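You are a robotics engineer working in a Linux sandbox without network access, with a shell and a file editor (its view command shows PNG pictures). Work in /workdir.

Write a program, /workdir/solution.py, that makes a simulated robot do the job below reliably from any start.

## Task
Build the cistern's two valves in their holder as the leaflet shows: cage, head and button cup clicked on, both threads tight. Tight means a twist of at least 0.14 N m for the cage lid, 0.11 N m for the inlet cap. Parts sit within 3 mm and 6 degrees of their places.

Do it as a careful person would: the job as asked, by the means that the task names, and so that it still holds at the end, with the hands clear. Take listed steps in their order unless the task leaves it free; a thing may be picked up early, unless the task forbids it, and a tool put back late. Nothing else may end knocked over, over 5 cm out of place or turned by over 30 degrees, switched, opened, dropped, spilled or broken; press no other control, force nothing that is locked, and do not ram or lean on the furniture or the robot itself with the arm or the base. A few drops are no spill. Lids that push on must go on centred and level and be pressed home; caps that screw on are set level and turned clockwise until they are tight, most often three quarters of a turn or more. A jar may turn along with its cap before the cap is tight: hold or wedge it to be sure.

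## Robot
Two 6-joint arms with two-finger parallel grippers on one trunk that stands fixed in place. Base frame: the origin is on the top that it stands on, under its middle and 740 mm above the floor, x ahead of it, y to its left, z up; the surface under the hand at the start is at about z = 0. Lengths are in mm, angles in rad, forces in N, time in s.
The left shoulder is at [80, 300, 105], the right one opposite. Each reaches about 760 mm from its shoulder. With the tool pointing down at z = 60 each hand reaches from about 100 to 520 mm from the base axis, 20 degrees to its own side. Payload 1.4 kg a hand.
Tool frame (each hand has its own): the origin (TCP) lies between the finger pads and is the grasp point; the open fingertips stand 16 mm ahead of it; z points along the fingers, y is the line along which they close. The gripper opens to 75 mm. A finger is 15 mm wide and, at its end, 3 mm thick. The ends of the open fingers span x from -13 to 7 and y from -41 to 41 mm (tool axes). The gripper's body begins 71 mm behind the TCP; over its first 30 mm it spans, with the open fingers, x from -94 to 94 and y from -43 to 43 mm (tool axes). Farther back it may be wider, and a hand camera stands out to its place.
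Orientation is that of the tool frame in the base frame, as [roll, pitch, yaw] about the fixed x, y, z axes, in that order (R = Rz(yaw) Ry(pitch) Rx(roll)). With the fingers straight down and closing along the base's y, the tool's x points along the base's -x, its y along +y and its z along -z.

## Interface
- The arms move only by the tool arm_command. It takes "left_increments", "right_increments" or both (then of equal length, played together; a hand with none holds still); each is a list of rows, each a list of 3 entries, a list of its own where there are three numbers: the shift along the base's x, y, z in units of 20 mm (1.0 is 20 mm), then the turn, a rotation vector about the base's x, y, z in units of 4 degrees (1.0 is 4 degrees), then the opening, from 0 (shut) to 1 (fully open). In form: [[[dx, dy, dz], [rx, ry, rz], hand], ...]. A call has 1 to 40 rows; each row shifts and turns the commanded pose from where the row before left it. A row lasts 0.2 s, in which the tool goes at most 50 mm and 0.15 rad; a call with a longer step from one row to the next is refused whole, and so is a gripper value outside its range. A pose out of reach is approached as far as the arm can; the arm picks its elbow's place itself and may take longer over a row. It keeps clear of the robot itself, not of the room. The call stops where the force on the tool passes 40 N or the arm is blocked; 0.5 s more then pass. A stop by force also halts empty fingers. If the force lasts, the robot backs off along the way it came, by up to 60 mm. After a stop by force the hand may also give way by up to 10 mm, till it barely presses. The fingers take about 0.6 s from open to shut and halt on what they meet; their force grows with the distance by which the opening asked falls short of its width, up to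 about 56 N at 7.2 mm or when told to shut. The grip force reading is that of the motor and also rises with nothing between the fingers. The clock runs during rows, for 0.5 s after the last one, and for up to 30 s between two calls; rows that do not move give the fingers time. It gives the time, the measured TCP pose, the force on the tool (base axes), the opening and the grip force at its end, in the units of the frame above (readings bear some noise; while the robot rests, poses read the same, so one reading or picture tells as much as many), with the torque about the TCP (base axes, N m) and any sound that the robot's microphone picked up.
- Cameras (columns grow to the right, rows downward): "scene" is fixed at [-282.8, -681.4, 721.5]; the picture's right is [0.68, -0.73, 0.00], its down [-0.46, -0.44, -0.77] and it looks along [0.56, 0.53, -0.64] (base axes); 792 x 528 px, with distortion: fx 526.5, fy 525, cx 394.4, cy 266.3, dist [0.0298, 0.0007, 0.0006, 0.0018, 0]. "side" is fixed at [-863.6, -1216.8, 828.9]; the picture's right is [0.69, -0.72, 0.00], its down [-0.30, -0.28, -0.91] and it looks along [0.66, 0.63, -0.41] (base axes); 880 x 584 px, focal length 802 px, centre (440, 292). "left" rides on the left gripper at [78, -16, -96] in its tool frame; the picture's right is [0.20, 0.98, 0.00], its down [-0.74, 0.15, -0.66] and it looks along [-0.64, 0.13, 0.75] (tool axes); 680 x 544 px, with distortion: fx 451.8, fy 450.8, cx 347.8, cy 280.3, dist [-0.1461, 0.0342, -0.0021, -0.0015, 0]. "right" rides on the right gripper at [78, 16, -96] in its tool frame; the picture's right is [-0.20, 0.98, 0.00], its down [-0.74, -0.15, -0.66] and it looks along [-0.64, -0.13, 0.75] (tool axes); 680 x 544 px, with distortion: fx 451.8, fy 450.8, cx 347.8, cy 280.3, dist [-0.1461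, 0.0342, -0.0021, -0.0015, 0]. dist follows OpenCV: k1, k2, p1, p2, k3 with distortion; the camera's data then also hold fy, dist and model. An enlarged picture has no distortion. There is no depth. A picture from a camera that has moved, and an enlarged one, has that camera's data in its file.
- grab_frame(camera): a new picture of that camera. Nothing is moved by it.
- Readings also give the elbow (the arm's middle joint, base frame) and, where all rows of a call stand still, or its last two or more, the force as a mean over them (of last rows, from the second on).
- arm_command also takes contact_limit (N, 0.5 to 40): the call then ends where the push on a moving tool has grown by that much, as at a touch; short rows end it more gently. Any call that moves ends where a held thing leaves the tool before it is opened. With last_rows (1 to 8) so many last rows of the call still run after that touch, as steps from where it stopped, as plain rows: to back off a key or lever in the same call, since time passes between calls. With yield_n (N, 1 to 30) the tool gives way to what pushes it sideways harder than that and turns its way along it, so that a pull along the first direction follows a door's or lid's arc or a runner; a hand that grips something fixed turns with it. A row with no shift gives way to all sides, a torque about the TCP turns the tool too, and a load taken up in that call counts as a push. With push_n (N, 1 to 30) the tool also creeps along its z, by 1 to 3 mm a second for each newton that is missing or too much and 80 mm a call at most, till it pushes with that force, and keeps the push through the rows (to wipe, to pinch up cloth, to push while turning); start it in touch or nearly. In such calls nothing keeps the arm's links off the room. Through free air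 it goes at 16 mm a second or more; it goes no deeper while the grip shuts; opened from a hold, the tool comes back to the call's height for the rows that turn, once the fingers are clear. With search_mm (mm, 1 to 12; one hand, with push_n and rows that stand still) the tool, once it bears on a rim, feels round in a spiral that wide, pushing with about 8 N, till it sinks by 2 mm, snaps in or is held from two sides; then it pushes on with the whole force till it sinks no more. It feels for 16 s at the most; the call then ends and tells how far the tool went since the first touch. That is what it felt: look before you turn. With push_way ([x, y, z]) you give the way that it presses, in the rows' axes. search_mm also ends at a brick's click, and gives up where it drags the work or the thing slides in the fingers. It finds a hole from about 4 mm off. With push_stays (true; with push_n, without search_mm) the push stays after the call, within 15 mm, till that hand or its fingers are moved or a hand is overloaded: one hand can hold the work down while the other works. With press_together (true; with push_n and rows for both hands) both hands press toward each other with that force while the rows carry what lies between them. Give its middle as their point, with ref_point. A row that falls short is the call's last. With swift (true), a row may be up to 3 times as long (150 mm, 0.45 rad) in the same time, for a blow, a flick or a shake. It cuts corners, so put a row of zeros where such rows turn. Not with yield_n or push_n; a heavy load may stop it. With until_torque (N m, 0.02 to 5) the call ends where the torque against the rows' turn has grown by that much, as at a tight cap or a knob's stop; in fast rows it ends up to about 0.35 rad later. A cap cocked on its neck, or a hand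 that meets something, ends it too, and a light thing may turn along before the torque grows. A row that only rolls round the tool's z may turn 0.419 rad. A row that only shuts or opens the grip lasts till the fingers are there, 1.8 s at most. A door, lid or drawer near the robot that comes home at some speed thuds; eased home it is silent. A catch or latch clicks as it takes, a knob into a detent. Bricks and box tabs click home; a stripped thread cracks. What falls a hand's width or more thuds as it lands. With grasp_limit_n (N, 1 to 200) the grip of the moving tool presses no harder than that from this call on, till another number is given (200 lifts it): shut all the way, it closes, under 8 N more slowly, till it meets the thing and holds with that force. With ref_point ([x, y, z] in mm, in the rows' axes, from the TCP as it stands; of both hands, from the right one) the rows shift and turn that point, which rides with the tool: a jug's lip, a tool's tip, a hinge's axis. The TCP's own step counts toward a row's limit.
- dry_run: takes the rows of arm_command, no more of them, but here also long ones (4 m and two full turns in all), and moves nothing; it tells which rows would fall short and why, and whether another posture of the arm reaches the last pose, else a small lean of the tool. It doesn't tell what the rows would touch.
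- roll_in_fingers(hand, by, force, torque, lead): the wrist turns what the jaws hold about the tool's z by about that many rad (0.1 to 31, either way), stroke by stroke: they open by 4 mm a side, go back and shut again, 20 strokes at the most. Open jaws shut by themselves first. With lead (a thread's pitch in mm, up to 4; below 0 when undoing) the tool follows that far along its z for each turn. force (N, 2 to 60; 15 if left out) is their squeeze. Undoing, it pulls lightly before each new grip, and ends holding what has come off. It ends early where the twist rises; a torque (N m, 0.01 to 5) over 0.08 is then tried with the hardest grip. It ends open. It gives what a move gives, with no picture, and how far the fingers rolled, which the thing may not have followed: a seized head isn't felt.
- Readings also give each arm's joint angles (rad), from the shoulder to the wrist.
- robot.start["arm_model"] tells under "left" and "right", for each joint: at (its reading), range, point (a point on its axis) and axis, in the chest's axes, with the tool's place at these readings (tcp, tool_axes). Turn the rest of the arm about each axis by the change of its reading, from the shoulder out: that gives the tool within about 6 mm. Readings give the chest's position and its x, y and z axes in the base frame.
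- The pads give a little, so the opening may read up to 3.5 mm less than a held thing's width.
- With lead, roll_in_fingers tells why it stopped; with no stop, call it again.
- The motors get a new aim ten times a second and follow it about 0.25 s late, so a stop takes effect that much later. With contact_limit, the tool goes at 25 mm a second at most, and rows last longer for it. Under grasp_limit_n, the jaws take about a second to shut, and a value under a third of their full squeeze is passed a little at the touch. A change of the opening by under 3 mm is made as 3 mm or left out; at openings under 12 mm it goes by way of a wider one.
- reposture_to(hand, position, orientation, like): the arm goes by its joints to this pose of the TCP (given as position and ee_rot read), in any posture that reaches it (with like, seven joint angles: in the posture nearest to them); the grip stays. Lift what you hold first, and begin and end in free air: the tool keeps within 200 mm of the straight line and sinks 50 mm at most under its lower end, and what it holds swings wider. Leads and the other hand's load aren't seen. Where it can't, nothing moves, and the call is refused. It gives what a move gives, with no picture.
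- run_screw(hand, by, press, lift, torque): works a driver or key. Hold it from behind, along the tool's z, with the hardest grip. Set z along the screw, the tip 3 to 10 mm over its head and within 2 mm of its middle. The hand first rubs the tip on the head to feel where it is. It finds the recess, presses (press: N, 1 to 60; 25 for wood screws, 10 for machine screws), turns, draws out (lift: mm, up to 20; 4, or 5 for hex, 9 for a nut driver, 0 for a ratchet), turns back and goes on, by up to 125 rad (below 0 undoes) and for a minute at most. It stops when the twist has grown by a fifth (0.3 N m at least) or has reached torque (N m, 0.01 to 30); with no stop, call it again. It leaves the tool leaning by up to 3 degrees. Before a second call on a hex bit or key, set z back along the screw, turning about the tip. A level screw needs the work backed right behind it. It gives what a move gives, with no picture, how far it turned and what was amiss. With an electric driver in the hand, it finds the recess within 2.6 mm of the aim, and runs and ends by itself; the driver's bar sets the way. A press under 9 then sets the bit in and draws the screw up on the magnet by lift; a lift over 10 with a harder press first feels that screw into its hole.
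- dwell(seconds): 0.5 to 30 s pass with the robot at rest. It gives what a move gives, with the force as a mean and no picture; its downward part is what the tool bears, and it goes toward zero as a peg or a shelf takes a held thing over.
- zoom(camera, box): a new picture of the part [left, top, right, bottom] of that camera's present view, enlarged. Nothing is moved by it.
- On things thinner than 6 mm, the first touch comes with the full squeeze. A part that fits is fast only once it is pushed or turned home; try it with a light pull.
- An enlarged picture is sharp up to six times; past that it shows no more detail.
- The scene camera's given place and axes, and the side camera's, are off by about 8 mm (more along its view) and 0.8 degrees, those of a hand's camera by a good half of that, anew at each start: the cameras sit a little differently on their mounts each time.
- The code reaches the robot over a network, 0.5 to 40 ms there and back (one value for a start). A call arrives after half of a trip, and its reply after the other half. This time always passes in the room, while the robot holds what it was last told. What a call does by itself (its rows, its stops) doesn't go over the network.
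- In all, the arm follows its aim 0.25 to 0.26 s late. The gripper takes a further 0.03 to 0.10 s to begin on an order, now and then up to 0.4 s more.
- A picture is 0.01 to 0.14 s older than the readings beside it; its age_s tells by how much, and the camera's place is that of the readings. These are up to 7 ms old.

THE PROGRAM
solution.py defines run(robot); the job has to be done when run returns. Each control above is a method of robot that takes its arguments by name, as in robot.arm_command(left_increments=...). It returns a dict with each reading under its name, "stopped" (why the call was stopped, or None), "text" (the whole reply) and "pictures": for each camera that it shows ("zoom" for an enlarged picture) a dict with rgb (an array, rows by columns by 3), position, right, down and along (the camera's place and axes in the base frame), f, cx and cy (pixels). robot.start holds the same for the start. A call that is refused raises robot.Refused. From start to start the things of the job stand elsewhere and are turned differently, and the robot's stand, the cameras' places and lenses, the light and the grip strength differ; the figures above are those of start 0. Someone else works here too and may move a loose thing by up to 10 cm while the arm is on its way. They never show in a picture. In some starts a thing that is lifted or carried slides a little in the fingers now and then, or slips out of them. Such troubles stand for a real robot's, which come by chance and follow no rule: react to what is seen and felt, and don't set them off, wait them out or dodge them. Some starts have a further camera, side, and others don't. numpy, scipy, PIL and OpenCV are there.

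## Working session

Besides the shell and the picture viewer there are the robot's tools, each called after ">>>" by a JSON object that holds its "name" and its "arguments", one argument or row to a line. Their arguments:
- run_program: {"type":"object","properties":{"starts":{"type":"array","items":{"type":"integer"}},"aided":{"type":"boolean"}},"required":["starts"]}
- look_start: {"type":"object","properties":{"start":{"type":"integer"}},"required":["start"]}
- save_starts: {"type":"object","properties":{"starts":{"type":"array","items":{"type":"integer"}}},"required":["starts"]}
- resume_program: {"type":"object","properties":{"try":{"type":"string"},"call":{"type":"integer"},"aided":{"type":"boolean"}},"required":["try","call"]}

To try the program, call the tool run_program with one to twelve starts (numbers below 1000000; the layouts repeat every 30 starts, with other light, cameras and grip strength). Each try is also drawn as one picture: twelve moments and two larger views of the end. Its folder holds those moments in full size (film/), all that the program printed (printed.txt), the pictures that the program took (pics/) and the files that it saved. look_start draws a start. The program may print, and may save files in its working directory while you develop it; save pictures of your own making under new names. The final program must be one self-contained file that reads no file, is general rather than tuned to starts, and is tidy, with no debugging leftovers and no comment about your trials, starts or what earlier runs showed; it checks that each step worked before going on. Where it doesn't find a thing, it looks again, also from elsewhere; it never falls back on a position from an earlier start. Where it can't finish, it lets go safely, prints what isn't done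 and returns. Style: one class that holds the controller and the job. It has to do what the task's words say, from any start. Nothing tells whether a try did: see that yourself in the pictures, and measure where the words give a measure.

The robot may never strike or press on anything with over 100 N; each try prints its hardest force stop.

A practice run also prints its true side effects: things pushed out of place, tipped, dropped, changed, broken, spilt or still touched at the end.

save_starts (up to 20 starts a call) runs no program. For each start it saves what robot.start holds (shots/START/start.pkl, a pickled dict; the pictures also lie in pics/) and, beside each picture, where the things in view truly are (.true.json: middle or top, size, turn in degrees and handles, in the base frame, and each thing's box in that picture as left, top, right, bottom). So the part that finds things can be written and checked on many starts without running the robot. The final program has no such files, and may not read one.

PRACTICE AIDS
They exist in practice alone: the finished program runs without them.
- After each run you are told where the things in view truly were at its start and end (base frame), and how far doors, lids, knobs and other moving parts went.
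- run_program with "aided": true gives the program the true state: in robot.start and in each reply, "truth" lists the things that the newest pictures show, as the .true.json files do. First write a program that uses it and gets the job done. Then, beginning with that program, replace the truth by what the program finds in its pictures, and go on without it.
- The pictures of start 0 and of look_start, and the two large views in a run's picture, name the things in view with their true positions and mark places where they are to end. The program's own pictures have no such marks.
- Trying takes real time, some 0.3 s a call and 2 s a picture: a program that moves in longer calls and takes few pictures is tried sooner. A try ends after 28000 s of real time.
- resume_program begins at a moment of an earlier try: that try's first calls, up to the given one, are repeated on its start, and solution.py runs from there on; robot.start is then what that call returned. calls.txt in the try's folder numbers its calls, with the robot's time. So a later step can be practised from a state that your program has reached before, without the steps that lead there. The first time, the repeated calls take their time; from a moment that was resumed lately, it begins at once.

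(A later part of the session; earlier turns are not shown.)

```bash
cd /workdir; wc -l src/*.py; cat src/1_base.py
```

```text
   310 src/1_base.py
   380 src/2_shapes.py
   205 src/3_more.py
   199 src/4_core.py
   522 src/5_see.py
   147 src/6_plan.py
   474 src/7_act.py
  2237 total
"""Builds the cistern's inlet valve and flush valve in their holder.

The hand cameras fit shape models to everything on the table. The same sightings calibrate the arms, whose
readings are a few degrees off. Each part is then picked up, measured in the fingers, set on its place and
checked, in the leaflet's order. Lengths are in mm, angles in rad and poses are 4 x 4 matrices.
"""
from contextlib import suppress
from functools import lru_cache
from itertools import islice, product
from types import SimpleNamespace
from typing import NamedTuple

import cv2
import numpy as np
from scipy import sparse
from scipy.sparse.linalg import spsolve
from scipy.spatial.transform import Rotation

cv2.setNumThreads(1)

# ---------------------------------------------------------------- the robot

HANDS = ('left', 'right')
ARM_BASE = {'left': (60, 300, 0), 'right': (60, -300, 0)}
UPPER_ARM, FOREARM, ELBOW_BEND, WRIST, HAND_LENGTH, TCP_OFFSET = 264, 252.24, .2402, 74, 166.3, 44
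JOINT_MIN = np.array([-2.58, -1.535, .3, -1.535, -1.535, -2.059])
JOINT_MAX = np.array([2.58, 2.059, 3.054, 1.535, 1.535, 2.059])
# Expected size of an arm's errors: joint offsets, tilt and shift of its base and of its tool, sag of 4 joints.
ARM_ERRORS = np.array([.025] * 6 + [.02, .02, 5, 5, 5] + [.006, .006, 2, 2, 2] + [.001, .001, .006, .006])
PLAY = np.array([.003] * 3 + [.6] * 3)      # what remains of the tool's pose error once these are known
STIFFNESS = np.array([80, 80, 80, 10, 10, 10])   # of the joints, N m / rad
FRICTION = np.array([.002, .003, .0035, .003, .003, .0035])     # how far a moving joint trails its aim
FULL_OPENING = 75
# Cross sections of a finger: z, front x, back x, and the inner and outer y beyond half the opening.
FINGER = np.array([[14.35, 4.94, -5.77, 0, 2.92], [.85, 4.98, -18.2, .04, 5.25], [-13.4, 5.33, -31, .9, 7.7],
                   [-50.5, 5.13, -66.8, 3.55, 23.45], [-57.3, 3.8, -95, 3.24, 24.45]])
BODY_ROW = 470                              # below this row a hand camera sees its own gripper

# ---------------------------------------------------------------- the things


def sleeve(inner, outer, height, chamfer, lead=1.5):
    """The half cross section of a ring that is alike at both ends."""
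    foot = [(inner, lead), (inner + lead, 0), (outer - chamfer, 0), (outer, chamfer)]
    return foot + [(r, height - z) for r, z in foot[::-1]]


# Round parts: colour and half cross section (radius, height), standing the way they are built in.
PARTS = {
    'large gasket': ('black', sleeve(21, 28, 11, 1.2)),
    'small gasket': ('black', sleeve(12, 20, 10, 1.2)),
    'inlet riser': ('grey', [(0, 22), (10, 22), (11.5, 23.5), (11.5, 32), (19.6, 32), (19.6, 37.1), (13.1, 37.1),
                             (13.1, 87.1), (10.5, 87.1), (10.5, 190), (8.5, 192), (0, 192)]),
    'valve seat': ('white', [(0, 22), (18.9, 22), (20.4, 23.5), (20.4, 33.3), (28, 33.3), (28, 40.6), (23.4, 40.6),
                             (23.4, 49.6), (22, 51), (5.1, 51), (5.1, 150.8), (2.9, 153), (0, 153)]),
    'height ring': ('red', [(12.2, 0), (16.9, 0), (16.9, 14), (12.2, 14), (10.9, 12.7), (10.9, 1.3)]),
    'flush seal': ('red', [(5.6, 1.1), (6.7, 0), (21, 0), (21, 3.8), (9.3, 3.8), (9.3, 16), (6.4, 16), (5.6, 15.2)]),
    'lift tube': ('grey', [(5.5, 1.3), (6.8, 0), (17, 0), (17, 3.6), (11, 3.6), (11, 84.7), (9.7, 86), (6.3, 86),
                           (5.5, 85.2)]),
    'inlet float': ('blue', sleeve(11.3, 27, 48, 2.5, 1.8)),
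    'flush float': ('yellow', sleeve(11.6, 21.5, 36, 1.5)),
    'inlet head': ('white', [(0, 19), (11, 19), (11, 1.3), (12.3, 0), (16, 0), (16, 20), (21, 20), (21, 26), (18, 26),
                             (18, 37), (17, 38), (14.8, 38), (14.8, 25), (0, 25)]),
    'valve cage': ('white', [(24.1, 1.4), (25.5, 0), (28, 0), (28, 106), (24, 106), (24, 119), (23, 120), (20, 120),
                             (20, 104), (24.1, 104)]),
    'inlet diaphragm': ('orange', [(0, 0), (12.4, 0), (13.4, 1), (13.4, 4.2), (6, 4.2), (6, 25.6), (4.9, 26.7),
                                   (0, 26.7)]),
    'inlet cap': ('grey', [(0, 27), (7, 27), (7, 12.8), (18.5, 12.8), (18.5, 1.2), (19.7, 0), (22.5, 0), (22.5, 15),
                           (11, 15), (11, 28.6), (9.6, 30), (0, 30)]),
    'cage lid': ('blue', [(9, 12.6), (24.5, 12.6), (24.5, 1), (25.5, 0), (28, 0), (28, 15.5), (13, 15.5), (13, 26.8),
                          (11.8, 28), (9, 28)]),
    'button cup': ('chrome', [(0, 13), (13.5, 13), (13.5, 1.2), (14.7, 0), (16.8, 0), (16.8, 14), (25, 14), (25, 27),
                              (22.8, 27), (21.6, 25.8), (21.6, 15.1), (0, 15.1)]),
    'full flush ring': ('chrome', sleeve(9.4, 21, 22, 1.3, 1.3)),
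    'half flush stud': ('green', [(0, 0), (7.5, 0), (8.9, 1.4), (8.9, 29.6), (7.5, 31), (0, 31)]),
}
PEGS = {'inlet riser': 7.5, 'valve seat': 12.8}     # half side of the square peg under the part
PEG_LENGTH = 22
SOFT = ('flush seal', 'inlet diaphragm')            # squashed by the fingers
FLANGE = 3.8                                        # the thickness of the flush seal's flange
GASKETS = ('large gasket', 'small gasket')          # soft rings, taken by their wall
HOLDER_TOP = 40
FLUSH, INLET = 68, -68                              # the sockets along the holder, whose x axis points to the leaflet
BLOCKS = {'flush block': (14, 218), 'inlet block': (8.5, -213)}     # half side of the socket, y beside the holder
LEAFLET_WIDTH, LEAFLET_HEIGHT, LEAFLET_LEAN = 425, 305, .54


class Step(NamedTuple):
    on: str             # what the part goes on
    seat: float         # the height of its foot there, once it is home
    entry: float        # the height at which the two first meet
    joint: str          # laid, peg, slid, tight, click or thread
    holds: tuple        # the heights at which the fingers may take it
    force: float        # their squeeze
    y: float = 0


# The leaflet's steps in their order.
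STEPS = {
    'large gasket': Step('holder', HOLDER_TOP, 43, 'laid', (7.8,), 10, FLUSH),
    'small gasket': Step('holder', HOLDER_TOP, 43, 'laid', (7.5,), 10, INLET),
    'inlet riser': Step('holder', 18, 50, 'peg', (70, 100, 120, 140, 160), 40, INLET),
    'valve seat': Step('holder', 18, 51, 'peg', (100, 85, 115, 70, 130), 40, FLUSH),
    'height ring': Step('inlet riser', 87, 192, 'slid', (8,), 20),
    'flush seal': Step('valve seat', 51, 153, 'tight', (12,), 10),
    'lift tube': Step('valve seat', 67, 153, 'slid', (45, 60, 72), 25),
    'inlet float': Step('inlet riser', 101, 192, 'slid', (28, 38), 20),
    'flush float': Step('lift tube', 3.6, 86, 'slid', (20, 28), 20),
    'inlet head': Step('inlet riser', 173.7, 192, 'click', (23, 33.5), 45),
    'valve cage': Step('valve seat', 41, 153, 'click', (75, 90, 60), 45),
    'inlet diaphragm': Step('inlet head', 25.7, 38, 'laid', (21,), 8),
    'inlet cap': Step('inlet head', 26.5, 52.4, 'thread', (8, 22.5), 17),
    'cage lid': Step('valve cage', 107.4, 120, 'thread', (8, 22.5), 17),
    'button cup': Step('cage lid', 15.5, 28, 'click', (19,), 45),
    'full flush ring': Step('button cup', 15.1, 27, 'laid', (19, 11), 20),
    'half flush stud': Step('full flush ring', 0, 22, 'laid', (28, 16), 15),
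}

TIGHT = {'inlet cap': .11, 'cage lid': .14}         # the twist that is asked for, N m
FREE_TWIST = .08                                    # what is felt as a rule while a cap runs free

# Hues as log(red / green) and log(blue / green), both taken relative to the table.
HUES = {'table': (0, 0), 'plain': (.28, -.01), 'wood': (.52, -.36), 'red': (1.28, -.01), 'orange': (.84, -.86),
        'yellow': (.46, -1.28), 'green': (-.5, -.5), 'blue': (-.35, .47)}
TABLE_HUE = (-.29, -.04, 4.7)
BRIGHTNESS = {'black': (-9, -.3), 'grey': (-1.05, .7), 'white': (-.6, 9), 'chrome': (-9, 9)}
SURE, FOUND, TRACKED = .72, .6, .5           # the quality of a fit beyond doubt, of a new thing's and of a known one's
# How far a thing may be from the pose that it is noted at: turns and shifts about x (where its top points), y and z.
STANDING = (.003, .003, 10, 100, 100, .2)
ON_PEG = (.1, .1, 10, 100, 100, .8)
LYING = (1, .03, 10, 100, 100, 1.5)
LOOSE = (.3, .2, 10, 100, 100, 10)
BUILT_IN = (.06, .06, .1, 2, 2, 2)
SETTLED = (.008, .008, .03, .8, .8, .5)
IN_HAND = (.012, .05, .08, 2, .5, 2)        # y along the fingers' closing line, z along the part

CELLS = np.mgrid[0:860:25, -850:851:25, 8:9].reshape(3, -1).T.astype(float)        # the table as it is searched

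# ---------------------------------------------------------------- poses


def shift(x, y=None, z=None):
    """Translation by (x, y, z), or by an array of such vectors."""
    p = np.asarray(x, float) if y is None else np.stack(np.broadcast_arrays(x, y, z), -1)
    pose = np.tile(np.eye(4), p.shape[:-1] + (1, 1))
    pose[..., :3, 3] = p
    return pose


def turn(axis, angle):
    """Rotation about 'x', 'y' or 'z' by an angle or an array of angles."""
    i, j = {'x': (1, 2), 'y': (2, 0), 'z': (0, 1)}[axis]
    pose = np.tile(np.eye(4), np.shape(angle) + (1, 1))
    pose[..., i, i] = pose[..., j, j] = np.cos(angle)
    pose[..., j, i] = np.sin(angle)
    pose[..., i, j] = -pose[..., j, i]
    return pose


def twist(e):
    """Pose from a rotation vector and a shift."""
    e = np.asarray(e, float)
    pose = shift(e[..., 3:])
    pose[..., :3, :3] = Rotation.from_rotvec(e[..., :3].reshape(-1, 3)).as_matrix().reshape(e.shape[:-1] + (3, 3))
    return pose


def change(a, b):
    """Turn and shift, in base axes, that take pose a to pose b."""
    spin = b[..., :3, :3] @ np.swapaxes(a[..., :3, :3], -1, -2)
    spin = Rotation.from_matrix(spin.reshape(-1, 3, 3)).as_rotvec().reshape(spin.shape[:-1])
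    return np.concatenate([spin, b[..., :3, 3] - a[..., :3, 3]], -1)


def changed(pose, e):
    """The pose after a turn about its own origin and a shift, both in base axes."""
    out = twist(e) @ pose
    out[..., :3, 3] = pose[..., :3, 3] + np.asarray(e)[..., 3:]
    return out


def unspun(pose, like):
    """The pose turned about its own z axis to be as like the other as it can."""
    d = inverse(like) @ pose
    return pose @ turn('z', np.arctan2(d[..., 0, 1] - d[..., 1, 0], d[..., 0, 0] + d[..., 1, 1]))


def heading(pose):
    """The turn about the vertical that takes x to where the pose's z axis points."""
    return turn('z', np.arctan2(pose[..., 1, 2], pose[..., 0, 2]))


def inverse(pose):
    return np.linalg.inv(pose)


def apply(pose, points):
    points = np.asarray(points, float)
    if points.ndim == 1:
        return pose[..., :3, :3] @ points + pose[..., :3, 3]
    return points @ np.swapaxes(pose[..., :3, :3], -1, -2) + pose[..., None, :3, 3]


def adjoint(pose):
    """Carries a small twist from the frame 'pose' into the frame that 'pose' is given in."""
    out = np.zeros(pose.shape[:-2] + (6, 6))
    out[..., :3, :3] = out[..., 3:, 3:] = pose[..., :3, :3]
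    out[..., 3:, :3] = np.cross(pose[..., :3, 3:], pose[..., :3, :3], axis=-2)
    return out


def norm(v):
    return np.linalg.norm(v, axis=-1)


def unit(v):
    return v / (norm(v)[..., None] + 1e-12)


def wrap(angle, period=2 * np.pi):
    return (angle + period / 2) % period - period / 2


def leaning(azimuth, tilt):
    """Tool pointing down, its fingers leaning by tilt towards the azimuth (camera on the low side)."""
    return turn('z', azimuth) @ turn('y', np.pi - np.asarray(tilt))


# ---------------------------------------------------------------- arm kinematics

def other_hand(hand):
    return HANDS[1 - HANDS.index(hand)]


def links(hand, q):
    """Frames at the shoulder, elbow, two wrist joints and the tool for joint angles q."""
    q = np.moveaxis(q, -1, 0)
    shoulder = shift(ARM_BASE[hand]) @ turn('z', q[0]) @ shift(20, 0, 105) @ turn('y', q[1])
    elbow = shoulder @ shift(0, 0, UPPER_ARM) @ turn('y', q[2] - ELBOW_BEND)
    pitch = elbow @ shift(0, 0, FOREARM) @ turn('y', q[3] + ELBOW_BEND)
    yaw = pitch @ shift(0, 0, WRIST) @ turn('x', q[4])
    return shoulder, elbow, pitch, yaw, yaw @ turn('z', q[5]) @ shift(TCP_OFFSET, 0, HAND_LENGTH)


def forward(hand, q):
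    return links(hand, q)[-1]


def joints(hand, pose):
    """Joint angles for tool poses; poses out of reach give a straight elbow, which is out of range."""
    x, y, z = np.moveaxis(apply(pose, (-TCP_OFFSET, 0, -HAND_LENGTH)) - ARM_BASE[hand], -1, 0)
    base = np.arctan2(y, x)
    m = turn('z', -base) @ pose
    pitch = np.arctan2(m[..., 0, 2], m[..., 2, 2]) % (2 * np.pi)
    out, up = np.hypot(x, y) - 20 - WRIST * np.sin(pitch), z - 105 - WRIST * np.cos(pitch)
    bend = np.arccos(np.clip((out ** 2 + up ** 2 - UPPER_ARM ** 2 - FOREARM ** 2) / (2 * UPPER_ARM * FOREARM), -1, 1))
    lift = np.arctan2(out, up) - np.arctan2(FOREARM * np.sin(bend), UPPER_ARM + FOREARM * np.cos(bend))
    return np.stack([base, lift, bend + ELBOW_BEND, pitch - lift - bend - ELBOW_BEND,
                     -np.arcsin(np.clip(m[..., 1, 2], -1, 1)), np.arctan2(m[..., 1, 0], m[..., 1, 1])], -1)


def joint_margin(q):
    return np.minimum(q - JOINT_MIN, JOINT_MAX - q).min(-1)


def joint_errors(q, errors):
    """How far the joints truly are from their readings: an offset, and sag under the weight they carry."""
    upper, fore, pitch = q[..., 1], q[..., 1] + q[..., 2] - ELBOW_BEND, q[..., 1:4].sum(-1)
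    wrist = np.sin(pitch) * (.9 + .57 * np.cos(q[..., 4]))
    elbow = wrist + 4.85 * np.sin(fore)
    zero = 0 * wrist
    load = np.stack([zero, elbow + 8.25 * np.sin(upper), elbow, wrist, .57 * np.cos(pitch) * np.sin(q[..., 4]), zero], -1)
    return errors[..., :6] + load * errors[..., [16, 16, 17, 18, 19, 19]]


def mount_errors(hand, errors):
    """Where the arm's base and its tool truly are, relative to where they should be."""
    def pose(e):
        return twist(np.insert(e, 2, 0, axis=-1))
    return shift(ARM_BASE[hand]) @ pose(errors[..., 6:11]) @ inverse(shift(ARM_BASE[hand])), pose(errors[..., 11:16])


def true_links(hand, q, errors):
    base, tool = mount_errors(hand, errors)
    *frames, last = links(hand, q + joint_errors(q, errors))
    return [base @ frame for frame in (*frames, last @ tool)]


def true_pose(hand, q, errors):
    return true_links(hand, q, errors)[-1]


def bend(hand, q, force, point=(0, 0, 0)):
    """How far the joints' aims must pass q for that point of the tool to press with the force."""
    nudged = forward(hand, q[..., None, :] + 1e-3 * np.eye(6))
    return (apply(nudged, point) - apply(forward(hand, q), point)[..., None, :]) @ force / STIFFNESS


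def stretch(hand, q, force):
    """How far the tool's aim lies from the tool while that presses down with the force."""
    return norm((forward(hand, q + bend(hand, q, (0, 0, -force))) - forward(hand, q))[..., :3, 3])


def true_joints(hand, pose, errors):
    """The joint readings at which the tool truly is at the pose."""
    base, tool = mount_errors(hand, errors)
    q = joints(hand, inverse(base) @ pose @ inverse(tool))
    return q - joint_errors(q - errors[:6], errors)
```

```bash
cd /workdir; cat src/4_core.py
```

```text
class Setback(Exception):
    """Something went otherwise than planned; the step can be tried again."""


class Stop(Setback):
    """A move ended early."""


class ValveBuilder:
    """The controller and the job."""

    def __init__(self, robot):
        self.robot, self.reading = robot, dict(robot.start)
        self.rng = np.random.default_rng(0)
        self.aim = {hand: self.posture(hand) for hand in HANDS}         # the joint angles last asked for
        self.lead = {hand: np.zeros(6) for hand in HANDS}               # by how much they must pass those wanted
        self.opening = {hand: FULL_OPENING for hand in HANDS}
        self.errors = {hand: np.zeros(len(ARM_ERRORS)) for hand in HANDS}
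        self.play = {hand: np.zeros(6) for hand in HANDS}
        self.tables = {hand: [np.array(TABLE_HUE)] for hand in HANDS}   # the table's hue in each picture
        self.watching = {hand: None for hand in HANDS}                  # the shot of a hand that watches the holder
        self.shunned = {hand: [] for hand in HANDS}                     # postures near which a move has ended early
        self.held, self.boldness = None, 0                              # chance is mixed into choices after setbacks
        self.shots, self.things, self.sightings, self.glimpses = [], [], [], []
        self.known, self.last_seen, self.leaflet = {}, {}, None
        self.built, self.fastened = [], set()                           # parts on their places; those clicked or tight
        self.twists = {}                                                # what was felt while each cap was turned
        self.unseen, self.hints, self.astray = np.ones(len(CELLS)), [], set()       # where and how to search
        self.stated_mount, self.mount, self.viewpoints = {}, {}, {}
        for hand in HANDS:
            view = make_view(robot.start['pictures'][hand], self.tables[hand][0])
            self.tables[hand] = [view.table]
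            self.stated_mount[hand] = inverse(view.pose) @ self.read_pose(hand)
            self.mount[hand], _ = fit_fingers(view, self.stated_mount[hand], self.width(hand))
            self.viewpoints[hand] = self.viewpoints_among(hand, self.rng.uniform(JOINT_MIN, JOINT_MAX, (120000, 6)))

    # ------------------------------------------------------------ moving

    def call(self, control, **arguments):
        try:
            reply = getattr(self.robot, control)(**arguments)
        except self.robot.Refused as refusal:
            raise Setback(str(refusal)) from refusal
        self.reading.update(reply)
        if self.held and any(sound in reply['text'].partition('heard:')[2] for sound in ('snap', 'click')):
            self.fastened.add(self.held.name)
        return reply

    def read_pose(self, hand):
        return twist([*Rotation.from_euler('xyz', self.reading[hand + '_ee_rot']).as_rotvec(),
                      *self.reading[hand + '_position']])

    def posture(self, hand):
        return joints(hand, self.read_pose(hand))

    def width(self, hand):
        return self.reading[hand + '_width']

    def load(self, hand):
        return self.held if self.held and self.held.hand == hand else None

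    def tool(self, hand):
        """Where the tool truly is."""
        return changed(true_pose(hand, self.posture(hand), self.errors[hand]), self.play[hand])

    def held_pose(self):
        return self.tool(self.held.hand) @ self.held.grip

    def posture_for(self, hand, pose):
        q = true_joints(hand, changed(pose, -self.play[hand]), self.errors[hand])
        if joint_margin(q).min() < .01:
            raise Setback('the place is out of reach')
        return q

    def send(self, hand, aims, pace=1., openings=None, hard=False, **options):
        """Takes the joints' aims through the given ones, in rows that are short enough. A hard press is built up in
        short calls, since a long one would count as blocked."""
        rows, batch, self.watching[hand] = [], 3 if hard else 40, None
        for aim, opening in zip(aims, [self.opening[hand]] * len(aims) if openings is None else openings):
            poses = forward(hand, np.linspace(self.aim[hand], aim, 11))
            steps = change(poses[:-1], poses[1:])
            count = int(10 * max(norm(steps[:, 3:]).max() / 36, norm(steps[:, :3]).max() / .13) / pace) + 1
            poses = forward(hand, np.linspace(self.aim[hand], aim, count + 1))
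            widths = opening + np.fix(np.linspace(self.opening[hand] - opening, 0, count + 1)[1:] / 10) * 10
            rows += [[(step[3:] / 20).tolist(), (np.degrees(step[:3]) / 4).tolist(), float(width / FULL_OPENING)]
                     for step, width in zip(change(poses[:-1], poses[1:]), widths)]
            self.aim[hand], self.opening[hand] = aim, opening
        for i in range(0, len(rows), batch):
            reply = self.call('arm_command', **{hand + '_increments': rows[i:i + batch]}, **options)
            if reply['stopped'] or 'out of reach' in reply['text']:
                self.aim[hand], self.lead[hand] = self.posture(hand), np.zeros(6)
                self.shunned[hand] += [] if hard else [self.posture(hand)]
                self.call('reposture_to', hand=hand, position=reply[hand + '_position'], orientation=reply[hand + '_ee_rot'],
                          like=reply[hand + '_joint angles'])
                raise Stop(reply['stopped'] or 'the arm cannot get there')

    def glide(self, hand, pose, pace=.4):
        """Moves the tool in a straight line."""
        start = self.tool(hand)
        way = change(start, pose)
        count = int(max(norm(way[3:]) / 34, norm(way[:3]) / .12) / pace) + 1
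        postures = self.posture_for(hand, changed(start, way * np.linspace(0, 1, count + 1)[1:, None]))
        self.send(hand, postures + self.lead[hand] + FRICTION * np.tanh((postures - self.posture(hand)) / .004))

    def settle(self, hand, pose, within=1., point=(0, 0, 0)):
        """Corrects the aim until the tool, judged at that point of it, rests close enough to the pose. Gives how
        far off it remains."""
        goal = self.posture_for(hand, pose)
        for _ in range(5):
            off, short = change(self.tool(hand) @ shift(point), pose @ shift(point)), goal - self.posture(hand)
            if norm(off[3:] * (1, 1, .7)) < within and norm(off[:3]) < .015:
                break
            self.lead[hand] = np.clip(self.lead[hand] + .45 * short, -.035, .035)
            self.send(hand, [goal + self.lead[hand] + FRICTION * np.tanh(short / .004)])
        return norm(change(self.tool(hand) @ shift(point), pose @ shift(point))[3:])

    def press(self, hand, poses, force, point, pace=.3):
        """Takes the tool through the poses, its soft joints bent so that the point of it presses down. Tells whether
        the arm could give that force."""
        q = self.posture_for(hand, poses)
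        hard = stretch(hand, q[-1], force) > 95
        try:
            self.send(hand, q + self.lead[hand] + bend(hand, q, (0, 0, -force), point), .45 if hard else pace, hard=hard)
        except Stop:
            if not hard:
                raise
            return False
        return True

    def set_opening(self, hand, opening, **options):
        self.opening[hand] = opening
        self.send(hand, [self.aim[hand]] * 2, **options)

    def spheres(self, hand, q, opening, load=None):
        """The middles of the spheres that cover an arm and its load, the table of them, and the arm's frames."""
        frames, own = true_links(hand, q, self.errors[hand]), hand_spheres(hand)
        if load:
            part = part_spheres(load.name)
            own = np.r_[own, np.c_[apply(load.grip, part[:, :3]), part[:, 3:]]]
        middles = [apply(frames[-1], own[:, :3] + np.multiply.outer(opening, own[:, 5:] * (0, 1, 0)))]
        middles += [apply(frame, arm[:, :3]) for frame, arm in zip(frames, ARM_SPHERES)]
        return np.concatenate(middles, -2), np.vstack([own, *ARM_SPHERES]), frames

    def gap(self, hand, q, opening, room, load=None, weighted=False):
        """The room that the arm has in each posture; if weighted, relative to what each of its parts needs."""
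        middles, table, (shoulder, _, _, wrist, _) = self.spheres(hand, q, opening, load)
        gaps = sphere_gaps(middles, table[:, 3], room)
        own = slice(len(table) - sum(map(len, ARM_SPHERES)))
        near = apply(inverse(shoulder), middles[:, own])
        near[..., 2] -= np.clip(near[..., 2], 0, UPPER_ARM)
        gaps[:, own] = np.minimum(gaps[:, own], norm(near) - table[own, 3] - 45)
        column = middles[:, own] - ARM_BASE[hand]
        column[..., 2] -= np.clip(column[..., 2], 0, 120)
        gaps[:, own] = np.minimum(gaps[:, own], norm(column) - table[own, 3] - 78)
        ahead = ((wrist[:, :2, 3] - ARM_BASE[hand][:2]) * np.c_[np.cos(q[:, 0]), np.sin(q[:, 0])]).sum(1)
        return np.minimum((gaps / table[:, 4] if weighted else gaps).min(1), ahead - 40)

    def arm_solids(self, hand, q):
        shoulder, elbow, pitch, _, tool = true_links(hand, q, self.errors[hand])
        return [solid(shoulder, 0, 0, 0, 345, 66), solid(elbow @ shift(-28, 0, 0), 28, 0, -70, 315, 68),
                solid(pitch @ shift(-25, 0, 0), 25, 0, 0, 135, 66), solid(tool, 80, 40, -180, -45, 30),
                solid(tool @ shift(-25, 0, 0), 30, 45, -45, 25, 15)]

    def scenery(self, skip=None):
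        """Everything that a hand must keep off, as solids, but for the other arm."""
        things = [*self.known.values(), *self.last_seen.values()]
        solids = STAND + [s for thing in things if thing.name != skip for s in solids_of(thing.name, thing.pose)]
        if 'holder' not in self.known:
            return solids + [solid(shift(670, 0, 0), 200, 1200, 0, 900)]
        holder = self.known['holder'].pose
        solids += [solid(holder @ shift(600, 0, 0), 200, 1500, 0, 900), solid(holder @ shift(0, 900, 0), 900, 200, 0, 320)]
        if self.leaflet:
            front = holder @ self.leaflet.place @ turn('y', LEAFLET_LEAN)
            return solids + [solid(front @ shift(70, 0, 0), 74, LEAFLET_WIDTH / 2 + 10, -80, LEAFLET_HEIGHT + 10)]
        return solids + [solid(holder @ shift(100, 0, 0) @ turn('y', LEAFLET_LEAN) @ shift(100, 0, 0), 100, 320, -80, 320)]

    def room(self, hand, extra=()):
        other = other_hand(hand)
        carried = solids_of(self.held.name, self.held_pose()) if self.load(other) else []
        return pack(self.scenery() + self.arm_solids(other, self.posture(other)) + carried + list(extra))

    def travel(self, hand, goal, opening=None, extra=()):
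        """Moves the arm to a posture on a path that keeps off everything known."""
        room, load = self.room(hand, extra), self.load(hand)
        start = np.r_[self.posture(hand), self.width(hand)]
        goal = np.r_[goal, start[6] if opening is None else opening]

        def gap(q):
            return self.gap(hand, q[:, :6], q[:, 6], room, load)

        if gap(goal[None])[0] < 0:
            raise Setback('the place to go to is taken')
        path = find_path(gap, start, goal, 20, self.rng) or find_path(gap, start, goal, 10, self.rng)
        if not path:
            raise Setback('there is no free path')
        path = np.repeat(path[1:], 2, 0)
        self.play[hand], self.lead[hand] = np.zeros(6), self.lead[hand] / 2
        self.send(hand, path[:, :6] + self.lead[hand], .8 if load else 1, None if opening is None else path[:, 6])
```

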